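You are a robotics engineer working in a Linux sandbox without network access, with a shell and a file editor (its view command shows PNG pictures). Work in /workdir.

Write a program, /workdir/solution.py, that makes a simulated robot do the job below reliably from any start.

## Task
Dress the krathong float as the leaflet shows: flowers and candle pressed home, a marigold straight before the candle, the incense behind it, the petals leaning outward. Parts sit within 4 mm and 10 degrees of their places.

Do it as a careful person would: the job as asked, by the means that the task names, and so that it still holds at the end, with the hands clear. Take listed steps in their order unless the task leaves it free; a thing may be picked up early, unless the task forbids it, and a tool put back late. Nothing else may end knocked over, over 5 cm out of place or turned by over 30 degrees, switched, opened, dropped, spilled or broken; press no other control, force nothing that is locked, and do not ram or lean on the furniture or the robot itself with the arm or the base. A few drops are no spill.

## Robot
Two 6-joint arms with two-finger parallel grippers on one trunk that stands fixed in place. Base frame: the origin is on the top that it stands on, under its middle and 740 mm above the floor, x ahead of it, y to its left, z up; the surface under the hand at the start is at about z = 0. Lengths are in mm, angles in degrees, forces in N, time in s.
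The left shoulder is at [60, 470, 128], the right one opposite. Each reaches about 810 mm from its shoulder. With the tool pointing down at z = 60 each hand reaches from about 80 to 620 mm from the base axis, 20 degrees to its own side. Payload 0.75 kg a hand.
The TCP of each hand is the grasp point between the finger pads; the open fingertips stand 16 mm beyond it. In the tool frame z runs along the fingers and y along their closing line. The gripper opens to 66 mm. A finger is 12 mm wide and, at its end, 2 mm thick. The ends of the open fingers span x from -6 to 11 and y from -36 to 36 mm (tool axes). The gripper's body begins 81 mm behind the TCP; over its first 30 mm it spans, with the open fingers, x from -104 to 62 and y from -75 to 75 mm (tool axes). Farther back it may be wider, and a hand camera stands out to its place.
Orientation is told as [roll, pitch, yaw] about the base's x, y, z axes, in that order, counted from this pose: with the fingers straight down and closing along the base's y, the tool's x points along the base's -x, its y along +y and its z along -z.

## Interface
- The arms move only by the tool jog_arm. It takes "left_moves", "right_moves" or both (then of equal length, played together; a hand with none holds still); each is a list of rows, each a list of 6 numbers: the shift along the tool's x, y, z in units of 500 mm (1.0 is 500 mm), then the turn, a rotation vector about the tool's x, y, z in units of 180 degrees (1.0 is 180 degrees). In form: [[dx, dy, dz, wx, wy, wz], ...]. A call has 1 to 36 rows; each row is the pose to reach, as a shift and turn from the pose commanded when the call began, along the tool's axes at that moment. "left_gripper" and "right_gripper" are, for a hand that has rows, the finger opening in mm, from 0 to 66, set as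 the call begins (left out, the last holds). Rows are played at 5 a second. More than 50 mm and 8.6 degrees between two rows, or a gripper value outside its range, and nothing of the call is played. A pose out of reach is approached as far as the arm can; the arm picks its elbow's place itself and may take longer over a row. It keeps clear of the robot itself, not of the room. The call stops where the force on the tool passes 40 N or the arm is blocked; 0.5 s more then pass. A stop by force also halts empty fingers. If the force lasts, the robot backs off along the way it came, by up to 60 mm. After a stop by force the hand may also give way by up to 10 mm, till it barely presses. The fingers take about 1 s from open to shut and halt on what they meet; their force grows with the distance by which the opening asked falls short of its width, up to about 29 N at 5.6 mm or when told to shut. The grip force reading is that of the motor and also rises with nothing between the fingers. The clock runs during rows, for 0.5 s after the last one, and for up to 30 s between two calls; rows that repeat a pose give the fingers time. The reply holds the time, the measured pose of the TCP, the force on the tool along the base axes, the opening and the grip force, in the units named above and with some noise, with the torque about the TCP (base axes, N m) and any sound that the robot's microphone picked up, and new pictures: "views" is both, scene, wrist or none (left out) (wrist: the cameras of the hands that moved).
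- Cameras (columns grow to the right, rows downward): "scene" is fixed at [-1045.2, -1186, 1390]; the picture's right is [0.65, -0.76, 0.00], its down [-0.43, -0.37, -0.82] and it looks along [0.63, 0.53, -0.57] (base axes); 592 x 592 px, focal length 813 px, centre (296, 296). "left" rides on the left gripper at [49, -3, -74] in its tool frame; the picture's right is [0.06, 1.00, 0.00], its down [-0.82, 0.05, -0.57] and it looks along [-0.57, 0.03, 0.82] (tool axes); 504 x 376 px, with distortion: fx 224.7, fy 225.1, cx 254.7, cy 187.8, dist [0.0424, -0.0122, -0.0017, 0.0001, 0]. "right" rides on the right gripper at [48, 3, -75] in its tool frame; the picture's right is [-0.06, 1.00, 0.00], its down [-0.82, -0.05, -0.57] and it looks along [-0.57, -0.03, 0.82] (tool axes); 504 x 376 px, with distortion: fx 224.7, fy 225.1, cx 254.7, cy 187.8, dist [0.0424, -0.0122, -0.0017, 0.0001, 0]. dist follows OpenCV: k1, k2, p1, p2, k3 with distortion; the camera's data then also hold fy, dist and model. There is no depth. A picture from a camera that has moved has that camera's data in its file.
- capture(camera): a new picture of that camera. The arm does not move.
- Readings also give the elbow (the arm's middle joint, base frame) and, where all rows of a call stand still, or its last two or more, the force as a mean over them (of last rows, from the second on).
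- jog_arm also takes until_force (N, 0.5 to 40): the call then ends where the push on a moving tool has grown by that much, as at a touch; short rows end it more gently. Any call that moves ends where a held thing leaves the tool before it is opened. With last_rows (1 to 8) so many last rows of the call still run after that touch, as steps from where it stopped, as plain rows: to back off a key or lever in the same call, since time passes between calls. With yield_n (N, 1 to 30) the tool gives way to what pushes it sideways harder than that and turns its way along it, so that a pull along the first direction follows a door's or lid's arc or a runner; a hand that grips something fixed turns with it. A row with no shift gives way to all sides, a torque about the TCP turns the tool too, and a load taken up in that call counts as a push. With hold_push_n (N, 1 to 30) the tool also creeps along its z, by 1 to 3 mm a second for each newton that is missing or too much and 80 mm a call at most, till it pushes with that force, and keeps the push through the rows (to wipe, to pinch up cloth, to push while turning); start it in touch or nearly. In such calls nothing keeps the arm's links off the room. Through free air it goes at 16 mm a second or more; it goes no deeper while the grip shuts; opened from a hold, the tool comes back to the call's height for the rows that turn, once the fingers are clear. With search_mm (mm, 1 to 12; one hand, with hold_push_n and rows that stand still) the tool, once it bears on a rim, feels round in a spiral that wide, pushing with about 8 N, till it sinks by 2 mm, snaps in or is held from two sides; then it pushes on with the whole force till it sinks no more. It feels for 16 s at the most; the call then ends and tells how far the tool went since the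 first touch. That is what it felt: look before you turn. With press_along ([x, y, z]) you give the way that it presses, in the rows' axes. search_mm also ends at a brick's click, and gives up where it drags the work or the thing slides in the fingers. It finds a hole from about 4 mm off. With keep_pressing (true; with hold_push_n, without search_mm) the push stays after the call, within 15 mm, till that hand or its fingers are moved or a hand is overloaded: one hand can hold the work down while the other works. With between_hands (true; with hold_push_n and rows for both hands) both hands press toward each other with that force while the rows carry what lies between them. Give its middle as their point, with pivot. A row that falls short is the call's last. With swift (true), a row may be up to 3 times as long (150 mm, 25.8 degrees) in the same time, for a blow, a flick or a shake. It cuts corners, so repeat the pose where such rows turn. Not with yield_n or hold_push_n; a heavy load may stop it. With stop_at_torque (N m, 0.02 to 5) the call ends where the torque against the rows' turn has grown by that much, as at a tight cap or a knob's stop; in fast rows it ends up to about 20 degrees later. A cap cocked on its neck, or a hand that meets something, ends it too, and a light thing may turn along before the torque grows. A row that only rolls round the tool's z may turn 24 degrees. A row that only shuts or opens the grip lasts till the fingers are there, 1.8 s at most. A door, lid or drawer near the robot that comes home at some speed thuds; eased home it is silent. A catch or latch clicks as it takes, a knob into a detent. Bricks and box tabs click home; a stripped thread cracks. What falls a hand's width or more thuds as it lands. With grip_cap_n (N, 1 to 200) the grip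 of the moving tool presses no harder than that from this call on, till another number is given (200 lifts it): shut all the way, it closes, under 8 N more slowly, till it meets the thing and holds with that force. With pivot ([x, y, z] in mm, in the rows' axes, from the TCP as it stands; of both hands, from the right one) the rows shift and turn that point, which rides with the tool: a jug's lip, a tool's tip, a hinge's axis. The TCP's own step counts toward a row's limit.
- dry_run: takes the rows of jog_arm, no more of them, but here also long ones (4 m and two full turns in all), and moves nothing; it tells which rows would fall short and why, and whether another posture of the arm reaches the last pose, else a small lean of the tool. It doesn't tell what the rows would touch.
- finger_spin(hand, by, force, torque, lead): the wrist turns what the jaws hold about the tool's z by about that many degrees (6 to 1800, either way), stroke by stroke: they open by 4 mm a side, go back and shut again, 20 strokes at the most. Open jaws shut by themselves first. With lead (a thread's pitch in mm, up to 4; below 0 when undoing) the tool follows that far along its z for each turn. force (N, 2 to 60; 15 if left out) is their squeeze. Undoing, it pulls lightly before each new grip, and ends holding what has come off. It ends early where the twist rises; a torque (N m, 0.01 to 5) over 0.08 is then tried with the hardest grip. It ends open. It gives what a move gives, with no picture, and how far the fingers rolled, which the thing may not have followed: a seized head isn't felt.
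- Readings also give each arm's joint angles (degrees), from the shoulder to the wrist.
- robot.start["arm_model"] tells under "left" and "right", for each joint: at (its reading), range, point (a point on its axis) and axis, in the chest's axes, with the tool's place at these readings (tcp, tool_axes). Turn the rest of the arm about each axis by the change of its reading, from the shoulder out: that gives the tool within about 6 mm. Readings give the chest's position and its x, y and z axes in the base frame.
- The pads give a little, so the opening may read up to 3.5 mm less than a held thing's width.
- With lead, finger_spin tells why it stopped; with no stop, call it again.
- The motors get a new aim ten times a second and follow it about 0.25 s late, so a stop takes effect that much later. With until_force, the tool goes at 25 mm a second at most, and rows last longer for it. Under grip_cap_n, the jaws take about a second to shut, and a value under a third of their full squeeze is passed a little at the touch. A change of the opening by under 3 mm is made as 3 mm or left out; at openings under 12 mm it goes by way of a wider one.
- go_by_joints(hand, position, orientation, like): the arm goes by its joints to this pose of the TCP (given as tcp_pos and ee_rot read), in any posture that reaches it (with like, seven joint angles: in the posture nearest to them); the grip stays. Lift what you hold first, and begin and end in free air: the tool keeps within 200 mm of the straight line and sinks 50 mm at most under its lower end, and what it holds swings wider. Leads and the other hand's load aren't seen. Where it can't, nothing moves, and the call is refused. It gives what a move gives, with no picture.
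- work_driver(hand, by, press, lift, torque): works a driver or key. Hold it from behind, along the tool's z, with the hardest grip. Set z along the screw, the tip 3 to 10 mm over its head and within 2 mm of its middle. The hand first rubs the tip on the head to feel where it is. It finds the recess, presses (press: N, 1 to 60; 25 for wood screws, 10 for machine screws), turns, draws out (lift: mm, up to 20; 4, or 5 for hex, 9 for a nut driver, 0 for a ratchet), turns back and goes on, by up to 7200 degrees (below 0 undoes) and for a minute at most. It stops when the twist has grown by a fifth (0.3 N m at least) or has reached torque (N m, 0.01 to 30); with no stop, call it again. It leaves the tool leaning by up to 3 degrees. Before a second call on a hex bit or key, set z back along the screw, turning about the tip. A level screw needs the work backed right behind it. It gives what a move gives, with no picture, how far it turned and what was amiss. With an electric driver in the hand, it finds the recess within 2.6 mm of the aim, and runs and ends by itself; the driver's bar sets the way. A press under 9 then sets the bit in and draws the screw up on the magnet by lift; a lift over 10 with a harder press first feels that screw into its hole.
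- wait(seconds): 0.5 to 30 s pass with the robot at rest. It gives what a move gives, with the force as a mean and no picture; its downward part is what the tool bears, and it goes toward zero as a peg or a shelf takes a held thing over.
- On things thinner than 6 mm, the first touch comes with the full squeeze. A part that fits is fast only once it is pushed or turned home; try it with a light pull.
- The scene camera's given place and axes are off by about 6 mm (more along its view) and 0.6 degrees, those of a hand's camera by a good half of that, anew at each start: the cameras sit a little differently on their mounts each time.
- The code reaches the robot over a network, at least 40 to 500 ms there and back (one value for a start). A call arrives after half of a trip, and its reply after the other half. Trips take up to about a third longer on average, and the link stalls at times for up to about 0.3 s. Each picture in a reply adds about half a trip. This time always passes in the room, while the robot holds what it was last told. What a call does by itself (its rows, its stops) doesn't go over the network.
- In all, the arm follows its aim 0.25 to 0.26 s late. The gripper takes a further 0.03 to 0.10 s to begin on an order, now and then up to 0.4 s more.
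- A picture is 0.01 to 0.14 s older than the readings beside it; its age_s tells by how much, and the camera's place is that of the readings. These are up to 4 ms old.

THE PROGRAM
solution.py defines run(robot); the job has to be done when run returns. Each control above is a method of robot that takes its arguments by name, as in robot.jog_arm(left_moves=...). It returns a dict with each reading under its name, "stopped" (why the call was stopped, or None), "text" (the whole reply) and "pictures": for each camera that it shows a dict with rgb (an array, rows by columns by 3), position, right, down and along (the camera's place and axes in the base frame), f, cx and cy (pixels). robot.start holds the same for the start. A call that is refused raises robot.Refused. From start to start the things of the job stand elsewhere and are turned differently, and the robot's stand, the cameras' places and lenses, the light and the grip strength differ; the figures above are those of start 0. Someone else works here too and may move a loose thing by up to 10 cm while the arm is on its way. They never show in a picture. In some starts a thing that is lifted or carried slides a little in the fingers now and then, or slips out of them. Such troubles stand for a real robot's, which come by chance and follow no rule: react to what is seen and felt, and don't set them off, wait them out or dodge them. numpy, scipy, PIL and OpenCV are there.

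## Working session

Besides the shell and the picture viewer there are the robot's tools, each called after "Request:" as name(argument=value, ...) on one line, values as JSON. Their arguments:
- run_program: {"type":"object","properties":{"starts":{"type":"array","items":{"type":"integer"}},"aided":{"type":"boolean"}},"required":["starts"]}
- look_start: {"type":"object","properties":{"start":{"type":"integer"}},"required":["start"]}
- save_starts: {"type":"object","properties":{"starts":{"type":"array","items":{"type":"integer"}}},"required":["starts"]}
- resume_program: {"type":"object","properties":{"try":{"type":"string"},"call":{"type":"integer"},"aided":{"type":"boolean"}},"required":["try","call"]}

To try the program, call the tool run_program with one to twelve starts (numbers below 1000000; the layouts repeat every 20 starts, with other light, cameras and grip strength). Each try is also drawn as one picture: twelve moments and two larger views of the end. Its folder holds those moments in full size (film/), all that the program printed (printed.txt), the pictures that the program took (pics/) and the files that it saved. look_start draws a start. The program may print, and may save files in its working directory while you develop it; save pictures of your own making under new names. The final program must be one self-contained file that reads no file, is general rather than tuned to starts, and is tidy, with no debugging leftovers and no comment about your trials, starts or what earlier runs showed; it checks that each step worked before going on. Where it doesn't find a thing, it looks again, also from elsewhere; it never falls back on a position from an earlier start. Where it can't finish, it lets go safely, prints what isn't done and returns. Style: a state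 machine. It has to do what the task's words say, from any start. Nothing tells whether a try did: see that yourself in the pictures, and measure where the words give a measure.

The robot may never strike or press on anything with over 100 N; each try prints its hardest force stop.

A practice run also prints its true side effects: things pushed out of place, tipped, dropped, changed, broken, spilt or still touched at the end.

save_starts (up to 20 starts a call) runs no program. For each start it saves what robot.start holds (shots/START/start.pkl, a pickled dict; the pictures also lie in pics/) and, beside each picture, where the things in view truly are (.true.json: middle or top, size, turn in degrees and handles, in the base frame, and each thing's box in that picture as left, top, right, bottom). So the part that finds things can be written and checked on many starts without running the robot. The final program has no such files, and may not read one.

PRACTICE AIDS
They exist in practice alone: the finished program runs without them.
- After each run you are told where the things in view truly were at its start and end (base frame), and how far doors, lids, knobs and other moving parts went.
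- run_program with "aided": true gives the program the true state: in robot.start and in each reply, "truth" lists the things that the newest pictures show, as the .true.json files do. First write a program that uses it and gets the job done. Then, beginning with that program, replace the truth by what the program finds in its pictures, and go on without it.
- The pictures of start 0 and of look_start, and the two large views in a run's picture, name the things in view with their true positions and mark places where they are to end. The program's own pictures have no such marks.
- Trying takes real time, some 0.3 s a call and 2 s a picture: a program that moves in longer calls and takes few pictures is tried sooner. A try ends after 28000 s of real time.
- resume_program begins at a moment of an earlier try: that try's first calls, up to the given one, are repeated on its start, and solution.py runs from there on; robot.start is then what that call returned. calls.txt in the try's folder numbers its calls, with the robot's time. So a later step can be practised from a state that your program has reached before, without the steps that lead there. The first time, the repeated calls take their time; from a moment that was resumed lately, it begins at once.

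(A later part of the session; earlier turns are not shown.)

```bash
cd /workdir && cat src/a_geom.py src/b_arm.py
```

```text
"""Dress a krathong float with two arms, guided by the hand cameras."""
import copy
from dataclasses import dataclass

import cv2
import numpy as np
from scipy.optimize import least_squares
from scipy.spatial.transform import Rotation

# ---------------------------------------------------------------- geometry
# Lengths are in mm and angles in degrees. A pose is a 4 x 4 matrix.

UP = np.array([0.0, 0.0, 1.0])


def vec(*values):
    return np.array(values, float)


def length(v):
    return float(np.linalg.norm(v))


def unit(v):
    return np.asarray(v, float) / max(length(v), 1e-9)


def wrap(angle):
    return (angle + 180.0) % 360.0 - 180.0


def heading(v):
    return float(np.degrees(np.arctan2(v[1], v[0])))


def shift(x, y=None, z=None):
    pose = np.eye(4)
    pose[:3, 3] = x if y is None else (x, y, z)
    return pose


def _turn(i, j, angle):
    c, s = np.cos(np.radians(angle)), np.sin(np.radians(angle))
    pose = np.eye(4)
    pose[i, i], pose[i, j], pose[j, i], pose[j, j] = c, -s, s, c
    return pose


def rot_x(angle):
    return _turn(1, 2, angle)


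def rot_y(angle):
    return _turn(2, 0, angle)


def rot_z(angle):
    return _turn(0, 1, angle)


def rot(rotvec):
    pose = np.eye(4)
    pose[:3, :3] = cv2.Rodrigues(np.radians(np.asarray(rotvec, float)))[0]
    return pose


def rotvec_of(pose):
    return Rotation.from_matrix(pose[:3, :3]).as_rotvec(degrees=True)


def inverse(pose):
    out = np.eye(4)
    out[:3, :3] = pose[:3, :3].T
    out[:3, 3] = -pose[:3, :3].T @ pose[:3, 3]
    return out


def apply(pose, points):
    return np.asarray(points, float) @ pose[:3, :3].T + pose[:3, 3]


def nudge(pose, change, about=None):
    """The pose shifted by change[:3] and turned by change[3:], both along the outer axes."""
    about = pose[:3, 3] if about is None else about
    return shift(about + change[:3]) @ rot(change[3:]) @ shift(-about) @ pose


def difference(a, b):
    """The shift and turn that take pose b to pose a."""
    return np.r_[a[:3, 3] - b[:3, 3], rotvec_of(a @ inverse(b))]


def flat(x, y, yaw):
    return shift(x, y, 0.0) @ rot_z(yaw)


def hand_pose(position, yaw, lean=0.0):
    """Fingers down with the camera looking toward yaw, leaning forward by lean."""
    return shift(position) @ rot_z(yaw) @ rot_y(180.0 - lean)


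# ---------------------------------------------------------------- the arms

UPPER_ARM, FOREARM, HAND = vec(60.0, 0.0, 300.0), 300.0, 199.7
JOINT_LOW = vec(-170, -98, 24, -165, -100, -168)
JOINT_HIGH = vec(170, 66, 160, 165, 121, 168)
STIFFNESS = np.radians(vec(43, 265, 227, 10.4, 37, 10.4))      # N m per degree
PLAY = vec(0.22, 0.6, 0.45, 0.08, 0.12, 0.35)                  # half the friction band, degrees


class Trouble(Exception):
    """A step did not work out; the text says how."""


class Arm:
    """One arm. Its poses are as the motors read them; see Hand for true ones."""

    def __init__(self, robot, side):
        self.robot, self.side = robot, side
        self.signs = vec(-1, 1, 1, -1, 1, -1) if side == "left" else np.ones(6)
        self.shoulder = robot.start["chest position"] + vec(*robot.start["arm_model"][side]["point"][1])
        self.take(robot.start)
        self.command = self.read.copy()
        self.snapped = False
        self.sag = np.zeros(6)      # what the aim of each joint has to add for it to get there
        self.load = np.zeros(6)     # where each joint's aim lies in its friction band, -1 to 1

    def take(self, reply):
        def reading(name):
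            return np.array(reply[f"{self.side}_{name}"], float)
        roll, pitch, yaw = reading("ee_rot")
        self.read = shift(reading("tcp_pos")) @ rot_z(yaw) @ rot_y(pitch) @ rot_x(roll) @ rot_y(180)
        self.joints = reading("joint angles")[[0, 1, 3, 4, 5, 6]] * self.signs
        self.force = reading("contact_force")
        self.width = float(reading("width"))
        self.reply = reply

    def frames(self, q):
        waist = shift(self.shoulder) @ rot_z(q[0])
        upper = waist @ rot_y(q[1])
        elbow = upper @ shift(UPPER_ARM) @ rot_y(q[2])
        roll = elbow @ shift(0, 0, FOREARM) @ rot_z(q[3])
        wrist = roll @ rot_y(q[4])
        return waist, upper, elbow, roll, wrist, wrist @ shift(0, 0, HAND) @ rot_z(q[5])

    def forward(self, q):
        return self.frames(q)[-1]

    def solve(self, pose):
        """Joint angles for a pose, elbow up; the arm stretches toward one that is too far."""
        wrist = pose[:3, 3] - HAND * pose[:3, 2] - self.shoulder
        upper, offset = length(UPPER_ARM), np.arctan2(UPPER_ARM[0], UPPER_ARM[2])
        bend = np.arccos(np.clip((wrist @ wrist - upper ** 2 - FOREARM ** 2) / (2 * upper * FOREARM), -1, 1))
        lift = np.arctan2(length(wrist[:2]), wrist[2]) - np.arctan2(FOREARM * np.sin(bend),
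                                                                    upper + FOREARM * np.cos(bend))
        q = [heading(wrist), np.degrees(lift - offset), np.degrees(bend + offset)]
        m = (rot_y(-q[1] - q[2]) @ rot_z(-q[0]) @ pose)[:3, :3]
        return np.r_[q, np.degrees([np.arctan2(m[1, 2], m[0, 2]), np.arccos(np.clip(m[2, 2], -1, 1)),
                                    np.arctan2(m[2, 1], -m[2, 0])])]

    def margin(self, pose):
        """Degrees by which the pose stays inside the joints' useful ranges."""
        q = self.solve(pose)
        return float(min((q - JOINT_LOW).min(), (JOINT_HIGH - q).min(), q[4] - 15.0))

    def send(self, poses, grip=None, **options):
        """Play commanded poses as rows and keep track of the command and the joints' friction."""
        before, aim_before = self.joints, self.solve(self.command)
        steps = [inverse(self.command) @ pose for pose in poses]
        options[f"{self.side}_moves"] = [np.r_[s[:3, 3] / 500, rotvec_of(s) / 180].tolist() for s in steps]
        if grip is not None:
            options[f"{self.side}_gripper"] = float(grip)
        self.take(self.robot.jog_arm(**options))
        self.snapped |= "snap" in self.reply["text"]
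        if self.reply["stopped"] or "out of reach" in self.reply["text"]:
            self.command, self.load = self.read.copy(), np.zeros(6)
            raise Trouble(f"the {self.side} arm stopped: {self.reply['stopped'] or 'out of reach'}")
        self.command = poses[-1]
        slip = self.solve(self.command) - aim_before - (self.joints - before)
        self.load = np.clip(self.load + slip / PLAY, -1, 1)

    def play(self, aims, **options):
        """Command these joint angles in turn, in rows and calls of a size that the robot takes."""
        poses, last = [], self.command
        for goal in map(self.forward, aims):
            change = difference(goal, last)
            count = int(max(length(change[:3]) / 48, length(change[3:]) / 8.4)) + 1
            poses += [nudge(last, change * k / count) for k in range(1, count + 1)]
            last = goal
        while poses:
            count = 1
            while count < min(len(poses), 36) and length(difference(poses[count], self.command)[3:]) < 165:
                count += 1
            self.send(poses[:count], **options)
            poses = poses[count:]

    def follow(self, path, touching=False, **options):
        """Pass through read poses, with each joint's aim led across its friction band."""
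        q, load, aims = self.solve(self.read), self.load, []
        if not touching:
            self.sag = self.solve(self.command) - q - load * PLAY
        load = load * (np.abs([self.solve(pose) - q for pose in path]).max(axis=0) > 0.01)
        for pose in path:
            step = self.solve(pose) - q
            q, load = q + step, np.where(np.abs(step) > 0.05, np.sign(step), load)
            aims.append(q + self.sag + load * PLAY)
        self.play(aims, **options)
        self.load = load

    def bear(self, path, point, force, bias=0.0):
        """Pass through read poses while a point of the tool pushes with this force."""
        aims = []
        for pose in path:
            q = self.solve(pose)
            torques = [np.cross(apply(pose, point) - frame[:3, 3], force) @ frame[:3, axis] / 1000
                       for frame, axis in zip(self.frames(q), (2, 1, 1, 2, 1, 2))]
            aims.append(q + self.sag + torques / STIFFNESS + np.sign(torques) * PLAY * (0, 1, 0, 0, 0, 0) + bias)
        self.play(aims)
        self.load = np.zeros(6)

    def lean_on(self, depth):
        """Aim the shoulder lower by about this much, to tell a joint that sticks from a touch."""
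        reach = length((self.read[:3, 3] - self.shoulder)[:2])
        self.play([self.solve(self.command) + vec(0, np.degrees(depth / reach), 0, 0, 0, 0)] * 2)

    def relax(self):
        """Stop pushing and stay in place."""
        self.bear([self.read] * 2, np.zeros(3), np.zeros(3))

    def grip(self, opening, **options):
        self.send([self.command] * 2, grip=opening, **options)

    def straight(self, start, goal, step):
        """Poses on a straight line; the hand turns the way that its joints allow."""
        q0, q1 = self.solve(start), self.solve(goal)
        turn = max(length(difference(goal, start)[3:]), abs(q1[5] - q0[5] - q1[0] + q0[0]))
        count = int(max(length(goal[:3, 3] - start[:3, 3]) / step, turn / 7.0)) + 1
        path = []
        for t in np.arange(1, count + 1) / count:
            pose = nudge(start, difference(goal, start) * t) if turn < 20 else self.forward(q0 + (q1 - q0) * t)
            pose[:3, 3] = start[:3, 3] * (1 - t) + goal[:3, 3] * t
            path.append(pose)
        return path
```

```bash
cd /workdir && cat src/h_job.py
```

```text
# ---------------------------------------------------------------- the job

PARKED = {"left": hand_pose(vec(240, 420, 260), -15), "right": hand_pose(vec(240, -410, 260), 15)}
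OVERVIEW = {"left": ((330, 330), (330, 60)), "right": ((330, -300), (330, -130), (300, 40))}
FINGERTIPS = vec(2, 0, 16)


class Job:
    """The state machine. Each state does one step, checks it and returns the next state."""

    def __init__(self, robot):
        self.robot, self.bench = robot, Bench()
        self.slice = self.bench.slice
        self.hands = {side: Hand(robot, side) for side in ("left", "right")}
        self.hand = self.hands["right"]
        self.kind = self.seat = self.home = None
        self.misses = 0

    def run(self):
        state = self.survey
        while state:
            note('==', state.__name__)
            try:
                state = state()
            except Trouble as trouble:
                note('TROUBLE', trouble)
                return

    # Moves and looks that the states share.

    def use(self, side):
        """Make this the working hand, with the other one out of its way."""
        if self.hand.side != side:
            self.travel(PARKED[self.hand.side])
            self.hand = self.hands[side]
        return self.hand

    def travel(self, pose, **options):
        self.hand.follow(route(self.hand, pose, self.bench.obstacles()), **options)

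    def look_at(self, target, height, turn=0, lean=5):
        self.travel(viewpoint(self.hand, target, height, turn, lean))
        return self.hand.look()

    def overview(self):
        return [self.look_at(vec(x, y, 20), 250) for x, y in OVERVIEW[self.hand.side]]

    def find(self, thing, views=None):
        """Look for a thing where it was, then wherever an overview suggests."""
        def places():
            if thing.pose is not None:
                yield thing.pose
            yield from thing.candidates(views or self.overview())
        for place in places():
            for height, turn, lean in ((215, 0, 10), (200, -40, 20), (200, 40, 20)):
                if thing.track(self.hand, self.look_at(apply(place, thing.top * UP), height, turn, lean)):
                    return
        raise Trouble(f"the {thing.name} is nowhere to be seen")

    def calibrate(self):
        """Learn the working hand's errors from views of the slice; return an overview."""
        hand = self.hand
        views = self.overview()
        hand.white = table_colour(views)
        for view in views:
            view.paint(hand.white)
        self.find(self.slice, views)
        sights = []
        for height, turn, lean in ((175, -55, 15), (175, 0, 28), (175, 55, 15), (165, 15, 0)):
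            view = self.look_at(apply(self.slice.pose, SLICE_TOP * UP), height, turn, lean)
            if self.slice.track(hand, view):
                sights.append(view)
        if len(sights) < 3:
            raise Trouble("the slice shows too poorly to go by")
        hand.find_fingers(views + sights)
        hand.calibrate(sights)
        note('offsets', hand.offsets, 'mount', difference(hand.mount, hand.stated_mount)[:3])
        self.find(self.slice)
        for view in views:
            view.pose = hand.model(view.read, hand.offsets) @ hand.mount
        return views

    # The states.

    def survey(self):
        for side in ("left", "right"):
            self.use(side)
            views = self.calibrate()
            for rack in self.bench.racks:
                if rack.parts[0].kind.side == side:
                    self.find(rack, views)
        return self.choose

    def choose(self):
        """Take up the next kind of part in the leaflet's order."""
        wanted = {seat.kind for seat in self.slice.seats if not seat.filled}
        self.kind = next((kind for kind in KINDS.values() if kind.name in wanted), None)
        if self.kind is None:
            return self.finish
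        hand = self.use(self.kind.side)
        if length((self.slice.pose[:3, 3] - hand.shoulder)[:2]) > REACH_LIMITS[hand.side]:
            if length(self.bench.station(hand) - self.slice.pose[:3, 3]) > 20:
                return self.draw_slice
        return self.pick

    def draw_slice(self):
        """Press the fingertips on the slice and draw it nearer."""
        hand = self.hand
        self.find(self.slice)
        station = self.bench.station(hand)
        cost, grip = self.bench.plan_drag(hand, station - self.slice.pose[:3, 3])
        note('station', station, 'cost', cost)
        self.travel(raised(self.slice.pose @ grip, 45), grip=12)
        before = self.slice.pose
        if not self.slice.track(hand, hand.look()) or length(difference(self.slice.pose, before)) > 15:
            return self.choose
        hand.go(raised(self.slice.pose @ grip, -3), 8)
        start, way = hand.read, station - self.slice.pose[:3, 3]
        hand.bear([start] * 2, FINGERTIPS, -20 * UP)
        hand.bear(hand.straight(start, shift(way) @ start, 8), FINGERTIPS, 7 * unit(way) - 20 * UP)
        hand.relax()
        self.slice.pose = shift(way) @ self.slice.pose
        hand.go(raised(hand.pose, 45))
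        self.find(self.slice)
        return self.choose

    def pick(self):
        """Take the easiest part of the kind out of its rack."""
        hand, kind = self.hand, self.kind
        parts = [part for part in self.bench.parts if part.kind is kind and part.holder in self.bench.racks]
        if not parts:
            return self.finish
        cost, part, grip = self.bench.plan_pick(hand, parts)
        note(kind.name, 'pick cost', round(cost, 2), part.pose[:3, 3], hand.solve(part.pose @ grip))
        if cost >= BLOCKED:
            raise Trouble(f"no {kind.name} can be reached")
        self.travel(raised(part.pose @ grip, APPROACH), grip=kind.opening)
        before, view = part.pose, hand.look()
        if not part.holder.track(hand, view):
            note('rack not tracked')
            self.find(part.holder)
            return self.pick
        note('moved', difference(part.pose, before), 'shown', part.shown(view))
        if length(difference(part.pose, before)) > 12:
            return self.pick
        if part.shown(view) < 0.3:
            part.holder = None
            return self.choose
        goal = part.pose @ grip
        hand.go(raised(goal, 12), 10)
        hand.creep(np.zeros(3), goal[:3, 3])
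        if length(hand.pose[:3, 3] - goal[:3, 3]) > 4.5:
            raise Trouble(f"the fingers do not get round the {kind.name}")
        hand.grip(0, grip_cap_n=kind.squeeze)
        note('width', hand.width, difference(hand.pose, goal))
        if not kind.widths[0] < hand.width < kind.widths[1]:
            raise Trouble(f"the {kind.name} is not in the fingers")
        hand.part = part.taken_by(hand, grip[:3, 3])
        hand.go(raised(hand.pose, kind.depth + 15), 7)
        self.misses = 0
        return self.carry

    def carry(self):
        """Bring the part over its seat."""
        hand, part = self.hand, self.hand.part
        cost, self.seat, self.home = self.bench.plan_place(hand, part, part.local,
                                                           self.bench.open_seats(hand, self.kind))
        note('place cost', round(cost, 2), 'seat', self.slice.seats.index(self.seat), hand.solve(self.over_seat(0)))
        if cost >= BLOCKED:
            raise Trouble(f"no seat for the {self.kind.name} can be reached")
        self.travel(self.over_seat(32))
        before = self.slice.pose
        self.sight()
        return self.carry if length(difference(self.slice.pose, before)) > 12 else self.align

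    def over_seat(self, height):
        """The hand's pose with the held part's point this high over the mouth of its seat."""
        return raised(self.slice.pose @ self.home @ inverse(self.hand.part.local), self.kind.depth + height)

    def mouth(self):
        return (self.slice.pose @ self.seat.pose)[:3, 3]

    def offset(self):
        """Where the held part's point is, counted from the mouth of its seat."""
        return self.hand.part.pose[:3, 3] - self.mouth()

    def sight(self):
        """Find both the slice and the held part in a new view."""
        view = self.hand.look()
        if not self.slice.track(self.hand, view):
            raise Trouble("the slice is not where it was")
        self.hand.part.track_in_hand(view, vec(2, 0.8, 0.7, 1.5, 2.5, 0.5))
        note('off', self.offset(), 'turn', difference(self.hand.part.pose, self.slice.pose @ self.home)[3:])
        return view

    def align(self):
        """Come down on the seat in steps, looking each time."""
        hand, part = self.hand, self.hand.part
        hand.go(self.over_seat(15), 6)
        self.sight()
        hand.creep(part.local[:3, 3], self.mouth() + 6 * UP)
        self.sight()
        return self.enter

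    def enter(self):
        """Put the point into the mouth, so lightly that a miss does no harm."""
        hand, point = self.hand, self.hand.part.local[:3, 3]
        aim = self.mouth() + apply(rot_z(137 * self.misses), vec(0.55 * max(self.misses - 1, 0) ** 0.7, 0, 0))
        if length((aim - apply(hand.pose, point))[:2]) > 0.6:
            hand.creep(point, aim + self.offset()[2] * UP)
        hand.creep(point, aim - 3.5 * UP)
        if self.offset()[2] > -2.2:
            hand.lean_on(2.5)
        note('entered', self.offset(), hand.force)
        return self.sink if self.offset()[2] < -2.2 else self.back_off

    def back_off(self):
        """The point stands on the slice: learn from that how it sits in the hand, and lift it."""
        hand, part = self.hand, self.hand.part
        note('BLOCKED')
        view = self.sight()
        ray = part.pose[:3, 3] - view.pose[:3, 3]
        part.local = inverse(hand.pose) @ shift(-ray * self.offset()[2] / ray[2]) @ part.pose
        part.gripped = part.local
        hand.relax()
        hand.go(raised(hand.pose, 24), 6, touching=True)
        self.misses += 1
        if self.misses > 7:
            raise Trouble(f"the {self.kind.name} does not go in")
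        return self.align

    def sink(self):
        """Lower the part to the bottom; one that snaps in is pushed harder until it is heard to."""
        hand, part, kind = self.hand, self.hand.part, self.kind
        line, point, bias = hand.read, part.local[:3, 3], np.zeros(6)
        hand.snapped = False
        hand.go(raised(hand.pose, -kind.depth - self.offset()[2] - 1), 4, touching=True)
        note('sunk', self.offset()[2], hand.force, hand.width)
        for force in range(7, 40, 4):
            if hand.snapped or not kind.snaps and (force > 7 or self.offset()[2] < 1.5 - kind.depth):
                break
            upright = raised(line, hand.read[2, 3] - line[2, 3])
            bias[3:] += 0.6 * (hand.solve(upright) - hand.solve(hand.read))[3:] * (force > 7)
            hand.bear([upright] * 2, point, -force * UP, bias)
            note('press', force, difference(hand.read, line), hand.force, hand.snapped)
        return self.release

    def release(self):
        hand, part = self.hand, self.hand.part
        hand.relax()
        hand.grip(self.kind.opening)
        hand.part, part.holder, part.local, self.seat.filled = None, self.slice, self.home, True
        hand.go(raised(hand.pose, 45), 10)
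        view = hand.look()
        note('after', self.slice.track(hand, view), part.shown(view))
        return self.choose

    def finish(self):
        self.travel(PARKED[self.hand.side])


def run(robot):
    Job(robot).run()
```

```bash
cd /workdir && cat src/c_vision.py src/d_hand.py
```

```text
# ---------------------------------------------------------------- pictures

def ramp(value, zero, one):
    return np.clip((value - zero) / (one - zero), 0.0, 1.0)


def sample(image, pixels):
    """The image's values at any array of pixel positions."""
    pixels = np.asarray(pixels, np.float32)
    count = pixels.size // 2
    grid = np.zeros((count // 64 + 1, 64, 2), np.float32)
    grid.reshape(-1, 2)[:count] = pixels.reshape(-1, 2)
    values = cv2.remap(image, grid, None, cv2.INTER_LINEAR).reshape((-1,) + image.shape[2:])
    return values[:count].reshape(pixels.shape[:-1] + image.shape[2:])


class View:
    """An undistorted picture, its colours relative to the table's, and the camera's pose."""

    def __init__(self, picture, pose, white):
        self.pose, self.focal = pose, picture["f"]
        self.centre = vec(picture["cx"], picture["cy"]) - 0.5
        lens = np.array([[self.focal, 0, self.centre[0]], [0, picture["fy"], self.centre[1]], [0, 0, 1]])
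        self.matrix = lens.copy()
        self.matrix[1, 1] = self.focal
        self.size = vec(*picture["rgb"].shape[1::-1])
        maps = cv2.initUndistortRectifyMap(lens, np.asarray(picture["dist"], float), None, self.matrix,
                                           picture["rgb"].shape[1::-1], cv2.CV_32FC1)
        self.raw = cv2.remap(picture["rgb"].astype(np.float32), *maps, cv2.INTER_LINEAR)
        self.cover = []     # bodies close before the camera: the fingers and what they hold
        self.paint(white)

    def paint(self, white):
        self.rgb = self.raw / np.float32(white)
        self.masks, self.marks = {}, None
        red, green, blue = np.moveaxis(cv2.GaussianBlur(self.rgb, (0, 0), 0.7) + 0.015, 2, 0)
        self.bright = np.maximum(np.maximum(red, green), blue)
        self.red, self.blue = np.log(red / green), np.log(blue / green)

    def mask(self, colour):
        """How surely each pixel has this colour, from 0 to 1."""
        if colour not in self.masks:
            self.masks[colour] = np.minimum.reduce(COLOURS[colour](self)).astype(np.float32)
        return self.masks[colour]

    def project(self, points):
        local = apply(inverse(self.pose), points)
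        return local[..., :2] / np.maximum(local[..., 2:], 1.0) * self.focal + self.centre

    def shows(self, pixels, border=4):
        return ((pixels > border) & (pixels < self.size - 1 - border)).all(axis=-1)

    def rays(self, pixels):
        slopes = (np.asarray(pixels, float) - self.centre) / self.focal
        return np.concatenate([slopes, np.ones_like(slopes[..., :1])], -1) @ self.pose[:3, :3].T

    def on_level(self, pixels, height):
        rays = self.rays(pixels)
        return self.pose[:3, 3] + rays * (height - self.pose[2, 3]) / np.minimum(rays[..., 2:], -1e-3)

    def share(self, colour, points):
        """How much of the colour shows at each point."""
        return sample(self.mask(colour), self.project(points))

    def free_of(self, bodies):
        """A mask of what neither these convex bodies nor the hand hide."""
        free = np.ones(self.raw.shape[:2], np.float32)
        for body in self.cover + bodies:
            pixels = self.project(body)
            if np.abs(pixels).max() < 5000:
                cv2.fillConvexPoly(free, cv2.convexHull(np.round(pixels).astype(np.int32)), 0.0)
        return cv2.erode(free, np.ones((5, 5), np.uint8))

    def spots(self):
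        """Centres and areas of small dark marks on a lighter ground."""
        if self.marks is not None:
            return self.marks
        grey = self.rgb[..., :2].mean(axis=2)
        ground = cv2.morphologyEx(grey, cv2.MORPH_CLOSE, np.ones((15, 15), np.uint8))
        count, labels, boxes, _ = cv2.connectedComponentsWithStats((grey < 0.6 * ground).astype(np.uint8))
        found = []
        for label, (x, y, width, height, area) in enumerate(boxes[1:count], 1):
            if not (2 < area < 1200 and self.shows(vec(x, y)) and self.shows(vec(x + width, y + height))):
                continue
            window = np.s_[y - 3:y + height + 3, x - 3:x + width + 3]
            core = (labels[window] == label).astype(np.uint8)
            near = cv2.dilate(core, np.ones((5, 5), np.uint8)) > 0
            around = grey[window][(cv2.dilate(core, np.ones((7, 7), np.uint8)) > 0) & ~near]
            level = np.median(around)
            weight = ramp(grey[window], 0.85 * level, 0.15 * level) * near
            if level > 0.25 and np.percentile(around, 5) > 0.55 * level and weight.sum() > 1:
                rows, columns = np.mgrid[window]
                found.append([(weight * columns).sum() / weight.sum(), (weight * rows).sum() / weight.sum(),
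                              weight.sum()])
        self.marks = np.array(found).reshape(-1, 3)
        return self.marks


COLOURS = {
    "black": lambda v: [ramp(v.bright, 0.62, 0.48), ramp(np.abs(v.red), 0.42, 0.28),
                        ramp(np.abs(v.blue), 0.55, 0.4)],
    "cloth": lambda v: [ramp(v.bright, 0.5, 0.65), ramp(np.abs(v.red), 0.16, 0.08), ramp(np.abs(v.blue), 0.2, 0.1)],
    "cream": lambda v: [ramp(v.bright, 0.85, 1.1), ramp(v.red, -0.01, -0.035), ramp(v.blue, 0.09, 0.03)],
    "pale": lambda v: [ramp(v.rgb[..., 0], 0.4, 0.55), ramp(v.red, -0.22, -0.12), ramp(v.red, 0.14, 0.06)],
    "wood": lambda v: [ramp(v.red, 0.1, 0.24), ramp(v.blue, 0.0, -0.08), ramp(v.blue, -0.85, -0.65)],
    "orange": lambda v: [ramp(v.red, 0.3, 0.4), ramp(v.blue, -0.55, -0.85)],
    "yellow": lambda v: [ramp(v.red, 0.45, 0.35), ramp(v.red, 0.0, 0.1), ramp(v.blue, -0.5, -0.8)],
    "purple": lambda v: [ramp(v.red, 0.2, 0.4), ramp(v.blue, 0.2, 0.5)],
    "red": lambda v: [ramp(v.red, 0.5, 0.9), ramp(v.blue, 0.5, 0.3), ramp(v.blue, -0.45, -0.25)],
    "green": lambda v: [ramp(v.red, -0.02, -0.18), ramp(v.blue, -0.25, -0.45)],
}


def silhouette(view, corners, spacing=4.0):
    """Points along the outline of a convex body, with the outward normals in the picture."""
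    pixels = view.project(corners)
    order = cv2.convexHull(pixels.astype(np.float32), returnPoints=False).ravel()
    sides = pixels[np.roll(order, -1)] - pixels[order]
    spans = np.linalg.norm(sides, axis=1) + 1e-9
    ends = np.cumsum(spans)
    along = np.linspace(0, ends[-1], int(np.clip(ends[-1] / spacing, 12, 400)), endpoint=False) + 0.5
    side = np.minimum(np.searchsorted(ends, along), len(order) - 1)
    part = (1 - (ends[side] - along) / spans[side])[:, None]
    points = corners[order[side]] * (1 - part) + corners[np.roll(order, -1)[side]] * part
    return points, sides[side][:, ::-1] * vec(1, -1) / spans[side, None]


def trace(view, points, normals, colour, reach, ground=None):
    """Where the colour ends across an expected outline: rows of point, normal and found pixel."""
    shown = view.shows(view.project(points))
    points, normals, pixels = points[shown], normals[shown], view.project(points[shown])
    steps = np.arange(-reach - 3.0, reach + 3.1, 0.5)
    lines = pixels[:, None] + normals[:, None] * steps[:, None]
    inside = sample(view.mask(colour), lines) > 0.5
    ends = inside[:, 6:-7] & ~inside[:, 7:-6] & inside[:, 3:-10] & ~inside[:, 11:-2]
    at = np.where(ends, np.abs(steps[6:-7] + 0.25), np.inf).argmin(axis=1)
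    rows = np.arange(len(points))
    window = lines[rows[:, None], at[:, None] + np.arange(14)]
    colours = sample(view.rgb, window)
    inner, outer = colours[:, 1:4].mean(axis=1), colours[:, -4:-1].mean(axis=1)
    contrast = ((inner - outer) ** 2).sum(axis=1) + 1e-9
    filled = np.einsum("nkc,nc->nk", colours[:, 3:11] - outer[:, None], inner - outer) / contrast[:, None]
    found = window[:, 3] + normals * (0.5 * np.clip(filled, 0, 1).sum(axis=1, keepdims=True) - 0.25)
    beyond = window[:, -1]
    free = sample(view.mask(ground), beyond) > 0.5 if ground else sample(view.mask("black"), beyond) < 0.5
    good = ends[rows, at] & free & view.shows(found, 10) & (contrast > 0.002)
    return np.c_[points, normals, found, np.ones(len(points))][good]


def trace_shade(view, points, normals, reach, hues):
    """Like trace, where pale ground meets a darker mark whose red lies between two bounds."""
    steps = np.arange(-reach - 3.0, reach + 3.1, 0.5)
    lines = view.project(points)[:, None] + normals[:, None] * steps[:, None]
    level, hue = sample(view.rgb[..., 0].copy(), lines), sample(view.red, lines)[:, 9:-3]
    fall = level[:, :-4] - level[:, 4:]
    before, here, after = fall[:, 3:-5], fall[:, 4:-4], fall[:, 5:-3]
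    edges = ((here >= before) & (here > after) & (level[:, 8:-4] < 0.78 * level[:, 1:-11])
             & (sample(view.mask("pale"), lines)[:, 1:-11] > 0.5) & (hue > hues[0]) & (hue < hues[1]))
    at = (np.arange(len(points)), np.where(edges, np.abs(steps[6:-6]), np.inf).argmin(axis=1))
    finer = 0.25 * (after[at] - before[at]) / np.maximum(2 * here[at] - before[at] - after[at], 1e-6)
    found = lines[:, 6:-6][at] + normals * finer[:, None]
    return np.c_[points, normals, found, np.ones(len(points))][edges[at]]


def trace_pin(view, pose, start, radius, channels):
    """Follow a thin pin from this far above its point to where it ends; return that pixel."""
    point, shaft = view.project(apply(pose, [[0, 0, 0], [0, 0, start]]))
    span, along = length(point - shaft), unit(point - shaft)
    across = along[::-1] * vec(1, -1)
    steps, sides = np.arange(0, span + 36, 0.5), np.arange(-20, 20.1, 0.5)
    pixels = shaft + steps[:, None, None] * along + sides[:, None] * across
    strip = cv2.GaussianBlur(sample(view.rgb, pixels) @ np.float32(channels), (0, 0), 1.0)
    gap = int(2 * radius * view.focal / length(pose[:3, 3] - view.pose[:3, 3])) + 5
    beside = np.stack([np.roll(strip, gap, axis=1), np.roll(strip, -gap, axis=1)])
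    ridge, step_up = strip - beside.max(axis=0), strip - beside.min(axis=0)
    lines = np.array([first + slope * steps for first in np.arange(-6, 6.1, 0.25)
                      for slope in np.arange(-0.16, 0.17, 0.02)])
    cells = np.stack(np.broadcast_arrays(2 * (lines - sides[0]), 2 * steps), -1)
    on_shaft = steps < max(0.8 * span, 6)
    best = np.maximum(sample(ridge, cells[:, on_shaft]), 0).sum(axis=1).argmax()
    if np.percentile(sample(ridge, cells[best, on_shaft]), 70) < 0.12:
        return None
    heights = sample(step_up, cells[best])
    level = np.median(heights[on_shaft])
    end = int((heights < 0.5 * level).argmax())
    at_hole = end >= 10 and sum(channels) < 0 and heights[end - 8:end].max() > 1.45 * level
    if end < 10 or at_hole or not view.shows(pixels[end, 40], 12):
        return None
    return shaft + (steps[end] - 0.25) * along + lines[best, end - 6] * across


def weighted(rows, weight):
    rows[:, 7] = weight
    return rows


def pin_down(points, pixels, weight):
    """Rows like those of trace for points that were found in both directions."""
    return np.vstack([np.c_[points, np.tile(normal, (len(points), 1)), pixels, np.full(len(points), weight)]
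                      for normal in np.eye(2)])


class Fit:
    """A body's pose, moved from a guess until its features lie where the picture shows them.

    match(pose, reach) gives the rows of trace; spread tells how far the guess may be off
    (a shift along and a turn about the axes of frame).
    """

    def __init__(self, view, guess, match, spread, reaches, frame):
        self.change, self.pose = np.zeros(6), guess
        prior = np.diag(1 / np.square(spread))
        for reach in reaches:
            self.rows = rows = match(self.pose, reach)
            body = apply(inverse(self.pose), rows[:, :3])
            for softness in (reach, reach / 2, reach / 4, reach / 4):
                points = apply(self.pose, body)
                pixels = view.project(points)
                self.misses = ((rows[:, 5:7] - pixels) * rows[:, 3:5]).sum(axis=1)
                slant = -((pixels - view.centre) * rows[:, 3:5]).sum(axis=1)
                depth = apply(inverse(view.pose), points)[:, 2:]
                push = np.c_[rows[:, 3:5] * view.focal, slant] / depth @ view.pose[:3, :3].T @ frame[:3, :3]
                lever = apply(inverse(frame), points) - self.change[:3]
                slopes = np.c_[push, np.radians(np.cross(lever, push))]
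                weights = rows[:, 7] / (1 + (self.misses / max(softness, 0.6)) ** 2)
                self.information = slopes.T @ (slopes * weights[:, None]) + prior
                self.change += np.linalg.solve(self.information,
                                               slopes.T @ (weights * self.misses) - prior @ self.change)
                self.pose = frame @ shift(self.change[:3]) @ rot(self.change[3:]) @ inverse(frame) @ guess
        self.count = int((np.abs(self.misses) < 1.2).sum())
        self.doubt = np.sqrt(np.diag(np.linalg.inv(self.information)))


# ---------------------------------------------------------------- the hands

FINGER_EDGE = np.array([[-5.4, -1.0], [-2.6, 15.2], [7.6, 15.2], [20.4, -22.0]])     # tool x, z
FINGER = np.array([[2 + x * half, y, z] for z, half, thick in ((16, 5.5, 2), (-30, 19.5, 17))
                   for x in (-1, 1) for y in (0, thick)])
JOINT_ERROR = vec(0.8, 0.8, 3.0, 2.0, 4.0)          # usual offsets of joints 2 to 6, degrees


def camera_pose(picture):
    pose = shift(picture["position"])
    pose[:3, :3] = Rotation.from_matrix(np.transpose([picture[k] for k in ("right", "down", "along")])).as_matrix()
    return pose


def table_colour(views):
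    """The commonest colour on the work area."""
    area = np.array([[x, y, 0.0] for x in range(120, 480, 8) for y in range(-420, 420, 8)])
    colours = np.vstack([sample(v.raw, p[v.shows(p) & (p[:, 1] < v.centre[1])])
                         for v in views for p in [v.project(area)]]) + 1.0
    logs = np.log(colours)
    marks = np.c_[logs[:, 1] / 0.25, (logs[:, [0, 2]] - logs[:, 1:2]) / 0.04]
    plain = marks[::7][np.abs(marks[::7, 1:]).max(axis=1) < 9]
    votes = [(np.abs(marks - mark).max(axis=1) < 1).sum() for mark in plain]
    return np.median(colours[np.abs(marks - plain[np.argmax(votes)]).max(axis=1) < 1.5], axis=0)


class Hand(Arm):
    """An arm with its camera. It learns from pictures where its fingers truly are."""

    def __init__(self, robot, side):
        super().__init__(robot, side)
        self.mount = self.stated_mount = inverse(self.read) @ camera_pose(robot.start["pictures"][side])
        self.white = np.full(3, 160.0)
        self.offsets = np.zeros(6)      # true joint angles less the read ones
        self.model_doubt = vec(10.0, 4.0)       # of the height and the tilt
        self.trim = np.zeros(6)         # what the last picture added to the model
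        self.trimmed_at = None
        self.part = None                # what it holds

    def model(self, read, offsets):
        q = self.solve(read)
        return self.forward(q + offsets) @ inverse(self.forward(q)) @ read

    def true(self, read):
        return nudge(self.model(read, self.offsets), self.trim)

    def reading_for(self, pose):
        return self.model(nudge(pose, -self.trim), -self.offsets)

    @property
    def pose(self):
        return self.true(self.read)

    def go(self, pose, step=25.0, **options):
        """Straight to a true pose."""
        self.follow(self.straight(self.read, self.reading_for(pose), step), **options)

    def creep(self, point, goal, **options):
        """Lower a point of the tool to a place nearly below it.

        Only the shoulder and the wrist move, since the other joints stick too much for small steps;
        the wrist makes its part of the way first.
        """
        def moved(change):
            return self.forward(self.solve(self.read) + vec(0, change[0], 0, change[1], change[2], 0))

        def miss(change):
            return (apply(self.true(moved(change)), point) - goal) * vec(1, 1, 0.2)
        change = least_squares(miss, vec(0.1, 0, 0), bounds=([0, -5, -4], [5, 5, 4])).x
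        change[0] *= change[0] > 0.12
        steps = int(change[0] / 0.4) + 2
        self.follow([moved(change * vec(k / steps, 1, 1)) for k in range(steps + 1)], **options)
        note('creep', change, 'left over', goal - apply(self.pose, point))

    def look(self):
        """A view from where the hand is now."""
        picture = self.robot.capture(camera=self.side)["pictures"][self.side]
        self.read, kept = camera_pose(picture) @ inverse(self.stated_mount), 0.0
        if self.trimmed_at is not None:
            moved = difference(self.read, self.trimmed_at)
            kept = np.exp(-length(moved[:3]) / 250 - length(moved[3:]) / 60)
        self.trim, self.trimmed_at = self.trim * kept, self.read if kept else None
        view = View(picture, self.pose @ self.mount, self.white)
        view.read, view.doubt = self.read, self.model_doubt * np.sqrt(1.02 - kept ** 2)
        view.cover = [apply(self.pose, (FINGER + vec(0, self.width / 2, 0)) * vec(1, side, 1)) for side in (-1, 1)]
        if self.part:
            view.cover.append(apply(self.part.pose, self.part.kind.body))
        note(view)
        return view

    def level(self, view, pose):
        """Take the height and tilt at which a flat thing appears as the hand's own error."""
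        tcp = self.pose[:3, 3]
        tilt = np.r_[np.zeros(3), np.degrees(np.cross(pose[:3, 2], UP))]
        pose = nudge(pose, tilt, tcp)
        self.trim, self.trimmed_at = self.trim + tilt - np.r_[0, 0, pose[2, 3], 0, 0, 0], self.read
        moved = self.pose @ self.mount @ inverse(view.pose)
        view.pose, view.cover = moved @ view.pose, [apply(moved, body) for body in view.cover]
        return flat(pose[0, 3], pose[1, 3], heading(pose[:, 0]))

    def find_fingers(self, views):
        """Find the camera's place on the hand from the outline of the open fingertips."""
        view = copy.copy(views[0])
        view.pose, view.raw = self.mount, np.max([v.raw for v in views], axis=0)
        view.paint(self.white)

        def match(pose, reach):
            rows = []
            for side in (-0.5, 0.5):
                edge = np.insert(FINGER_EDGE, 1, side * self.width, axis=1)
                points, normals = silhouette(view, apply(pose, edge), 2.0)
                tip = apply(inverse(pose), points)[:, 2] > 0
                rows.append(trace(view, points[tip], normals[tip], "black", reach))
            return np.vstack(rows)
        fit = Fit(view, np.eye(4), match, vec(6, 3, 6, 0.1, 0.1, 0.2), (20, 10, 4, 2), shift(self.mount[:3, 3]))
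        if fit.count < 40:
            raise Trouble("the fingertips do not show clearly")
        self.mount = inverse(fit.pose) @ self.mount

    def calibrate(self, views):
        """Find the joint offsets that put the table level and at zero in all these levelled views."""
        def errors(offsets):
            found = []
            for view in views:
                error = self.model(view.read, np.r_[0, offsets]) @ self.mount @ inverse(view.pose)
                found += [apply(error, view.pose[:3, 3])[2] - view.pose[2, 3], *np.degrees(error[:2, 2]) / 0.3]
            return np.r_[found, offsets / JOINT_ERROR]
        self.offsets = np.r_[0, least_squares(errors, self.offsets[1:]).x]
        self.model_doubt, self.trim, self.trimmed_at = vec(2.0, 0.7), np.zeros(6), None
```

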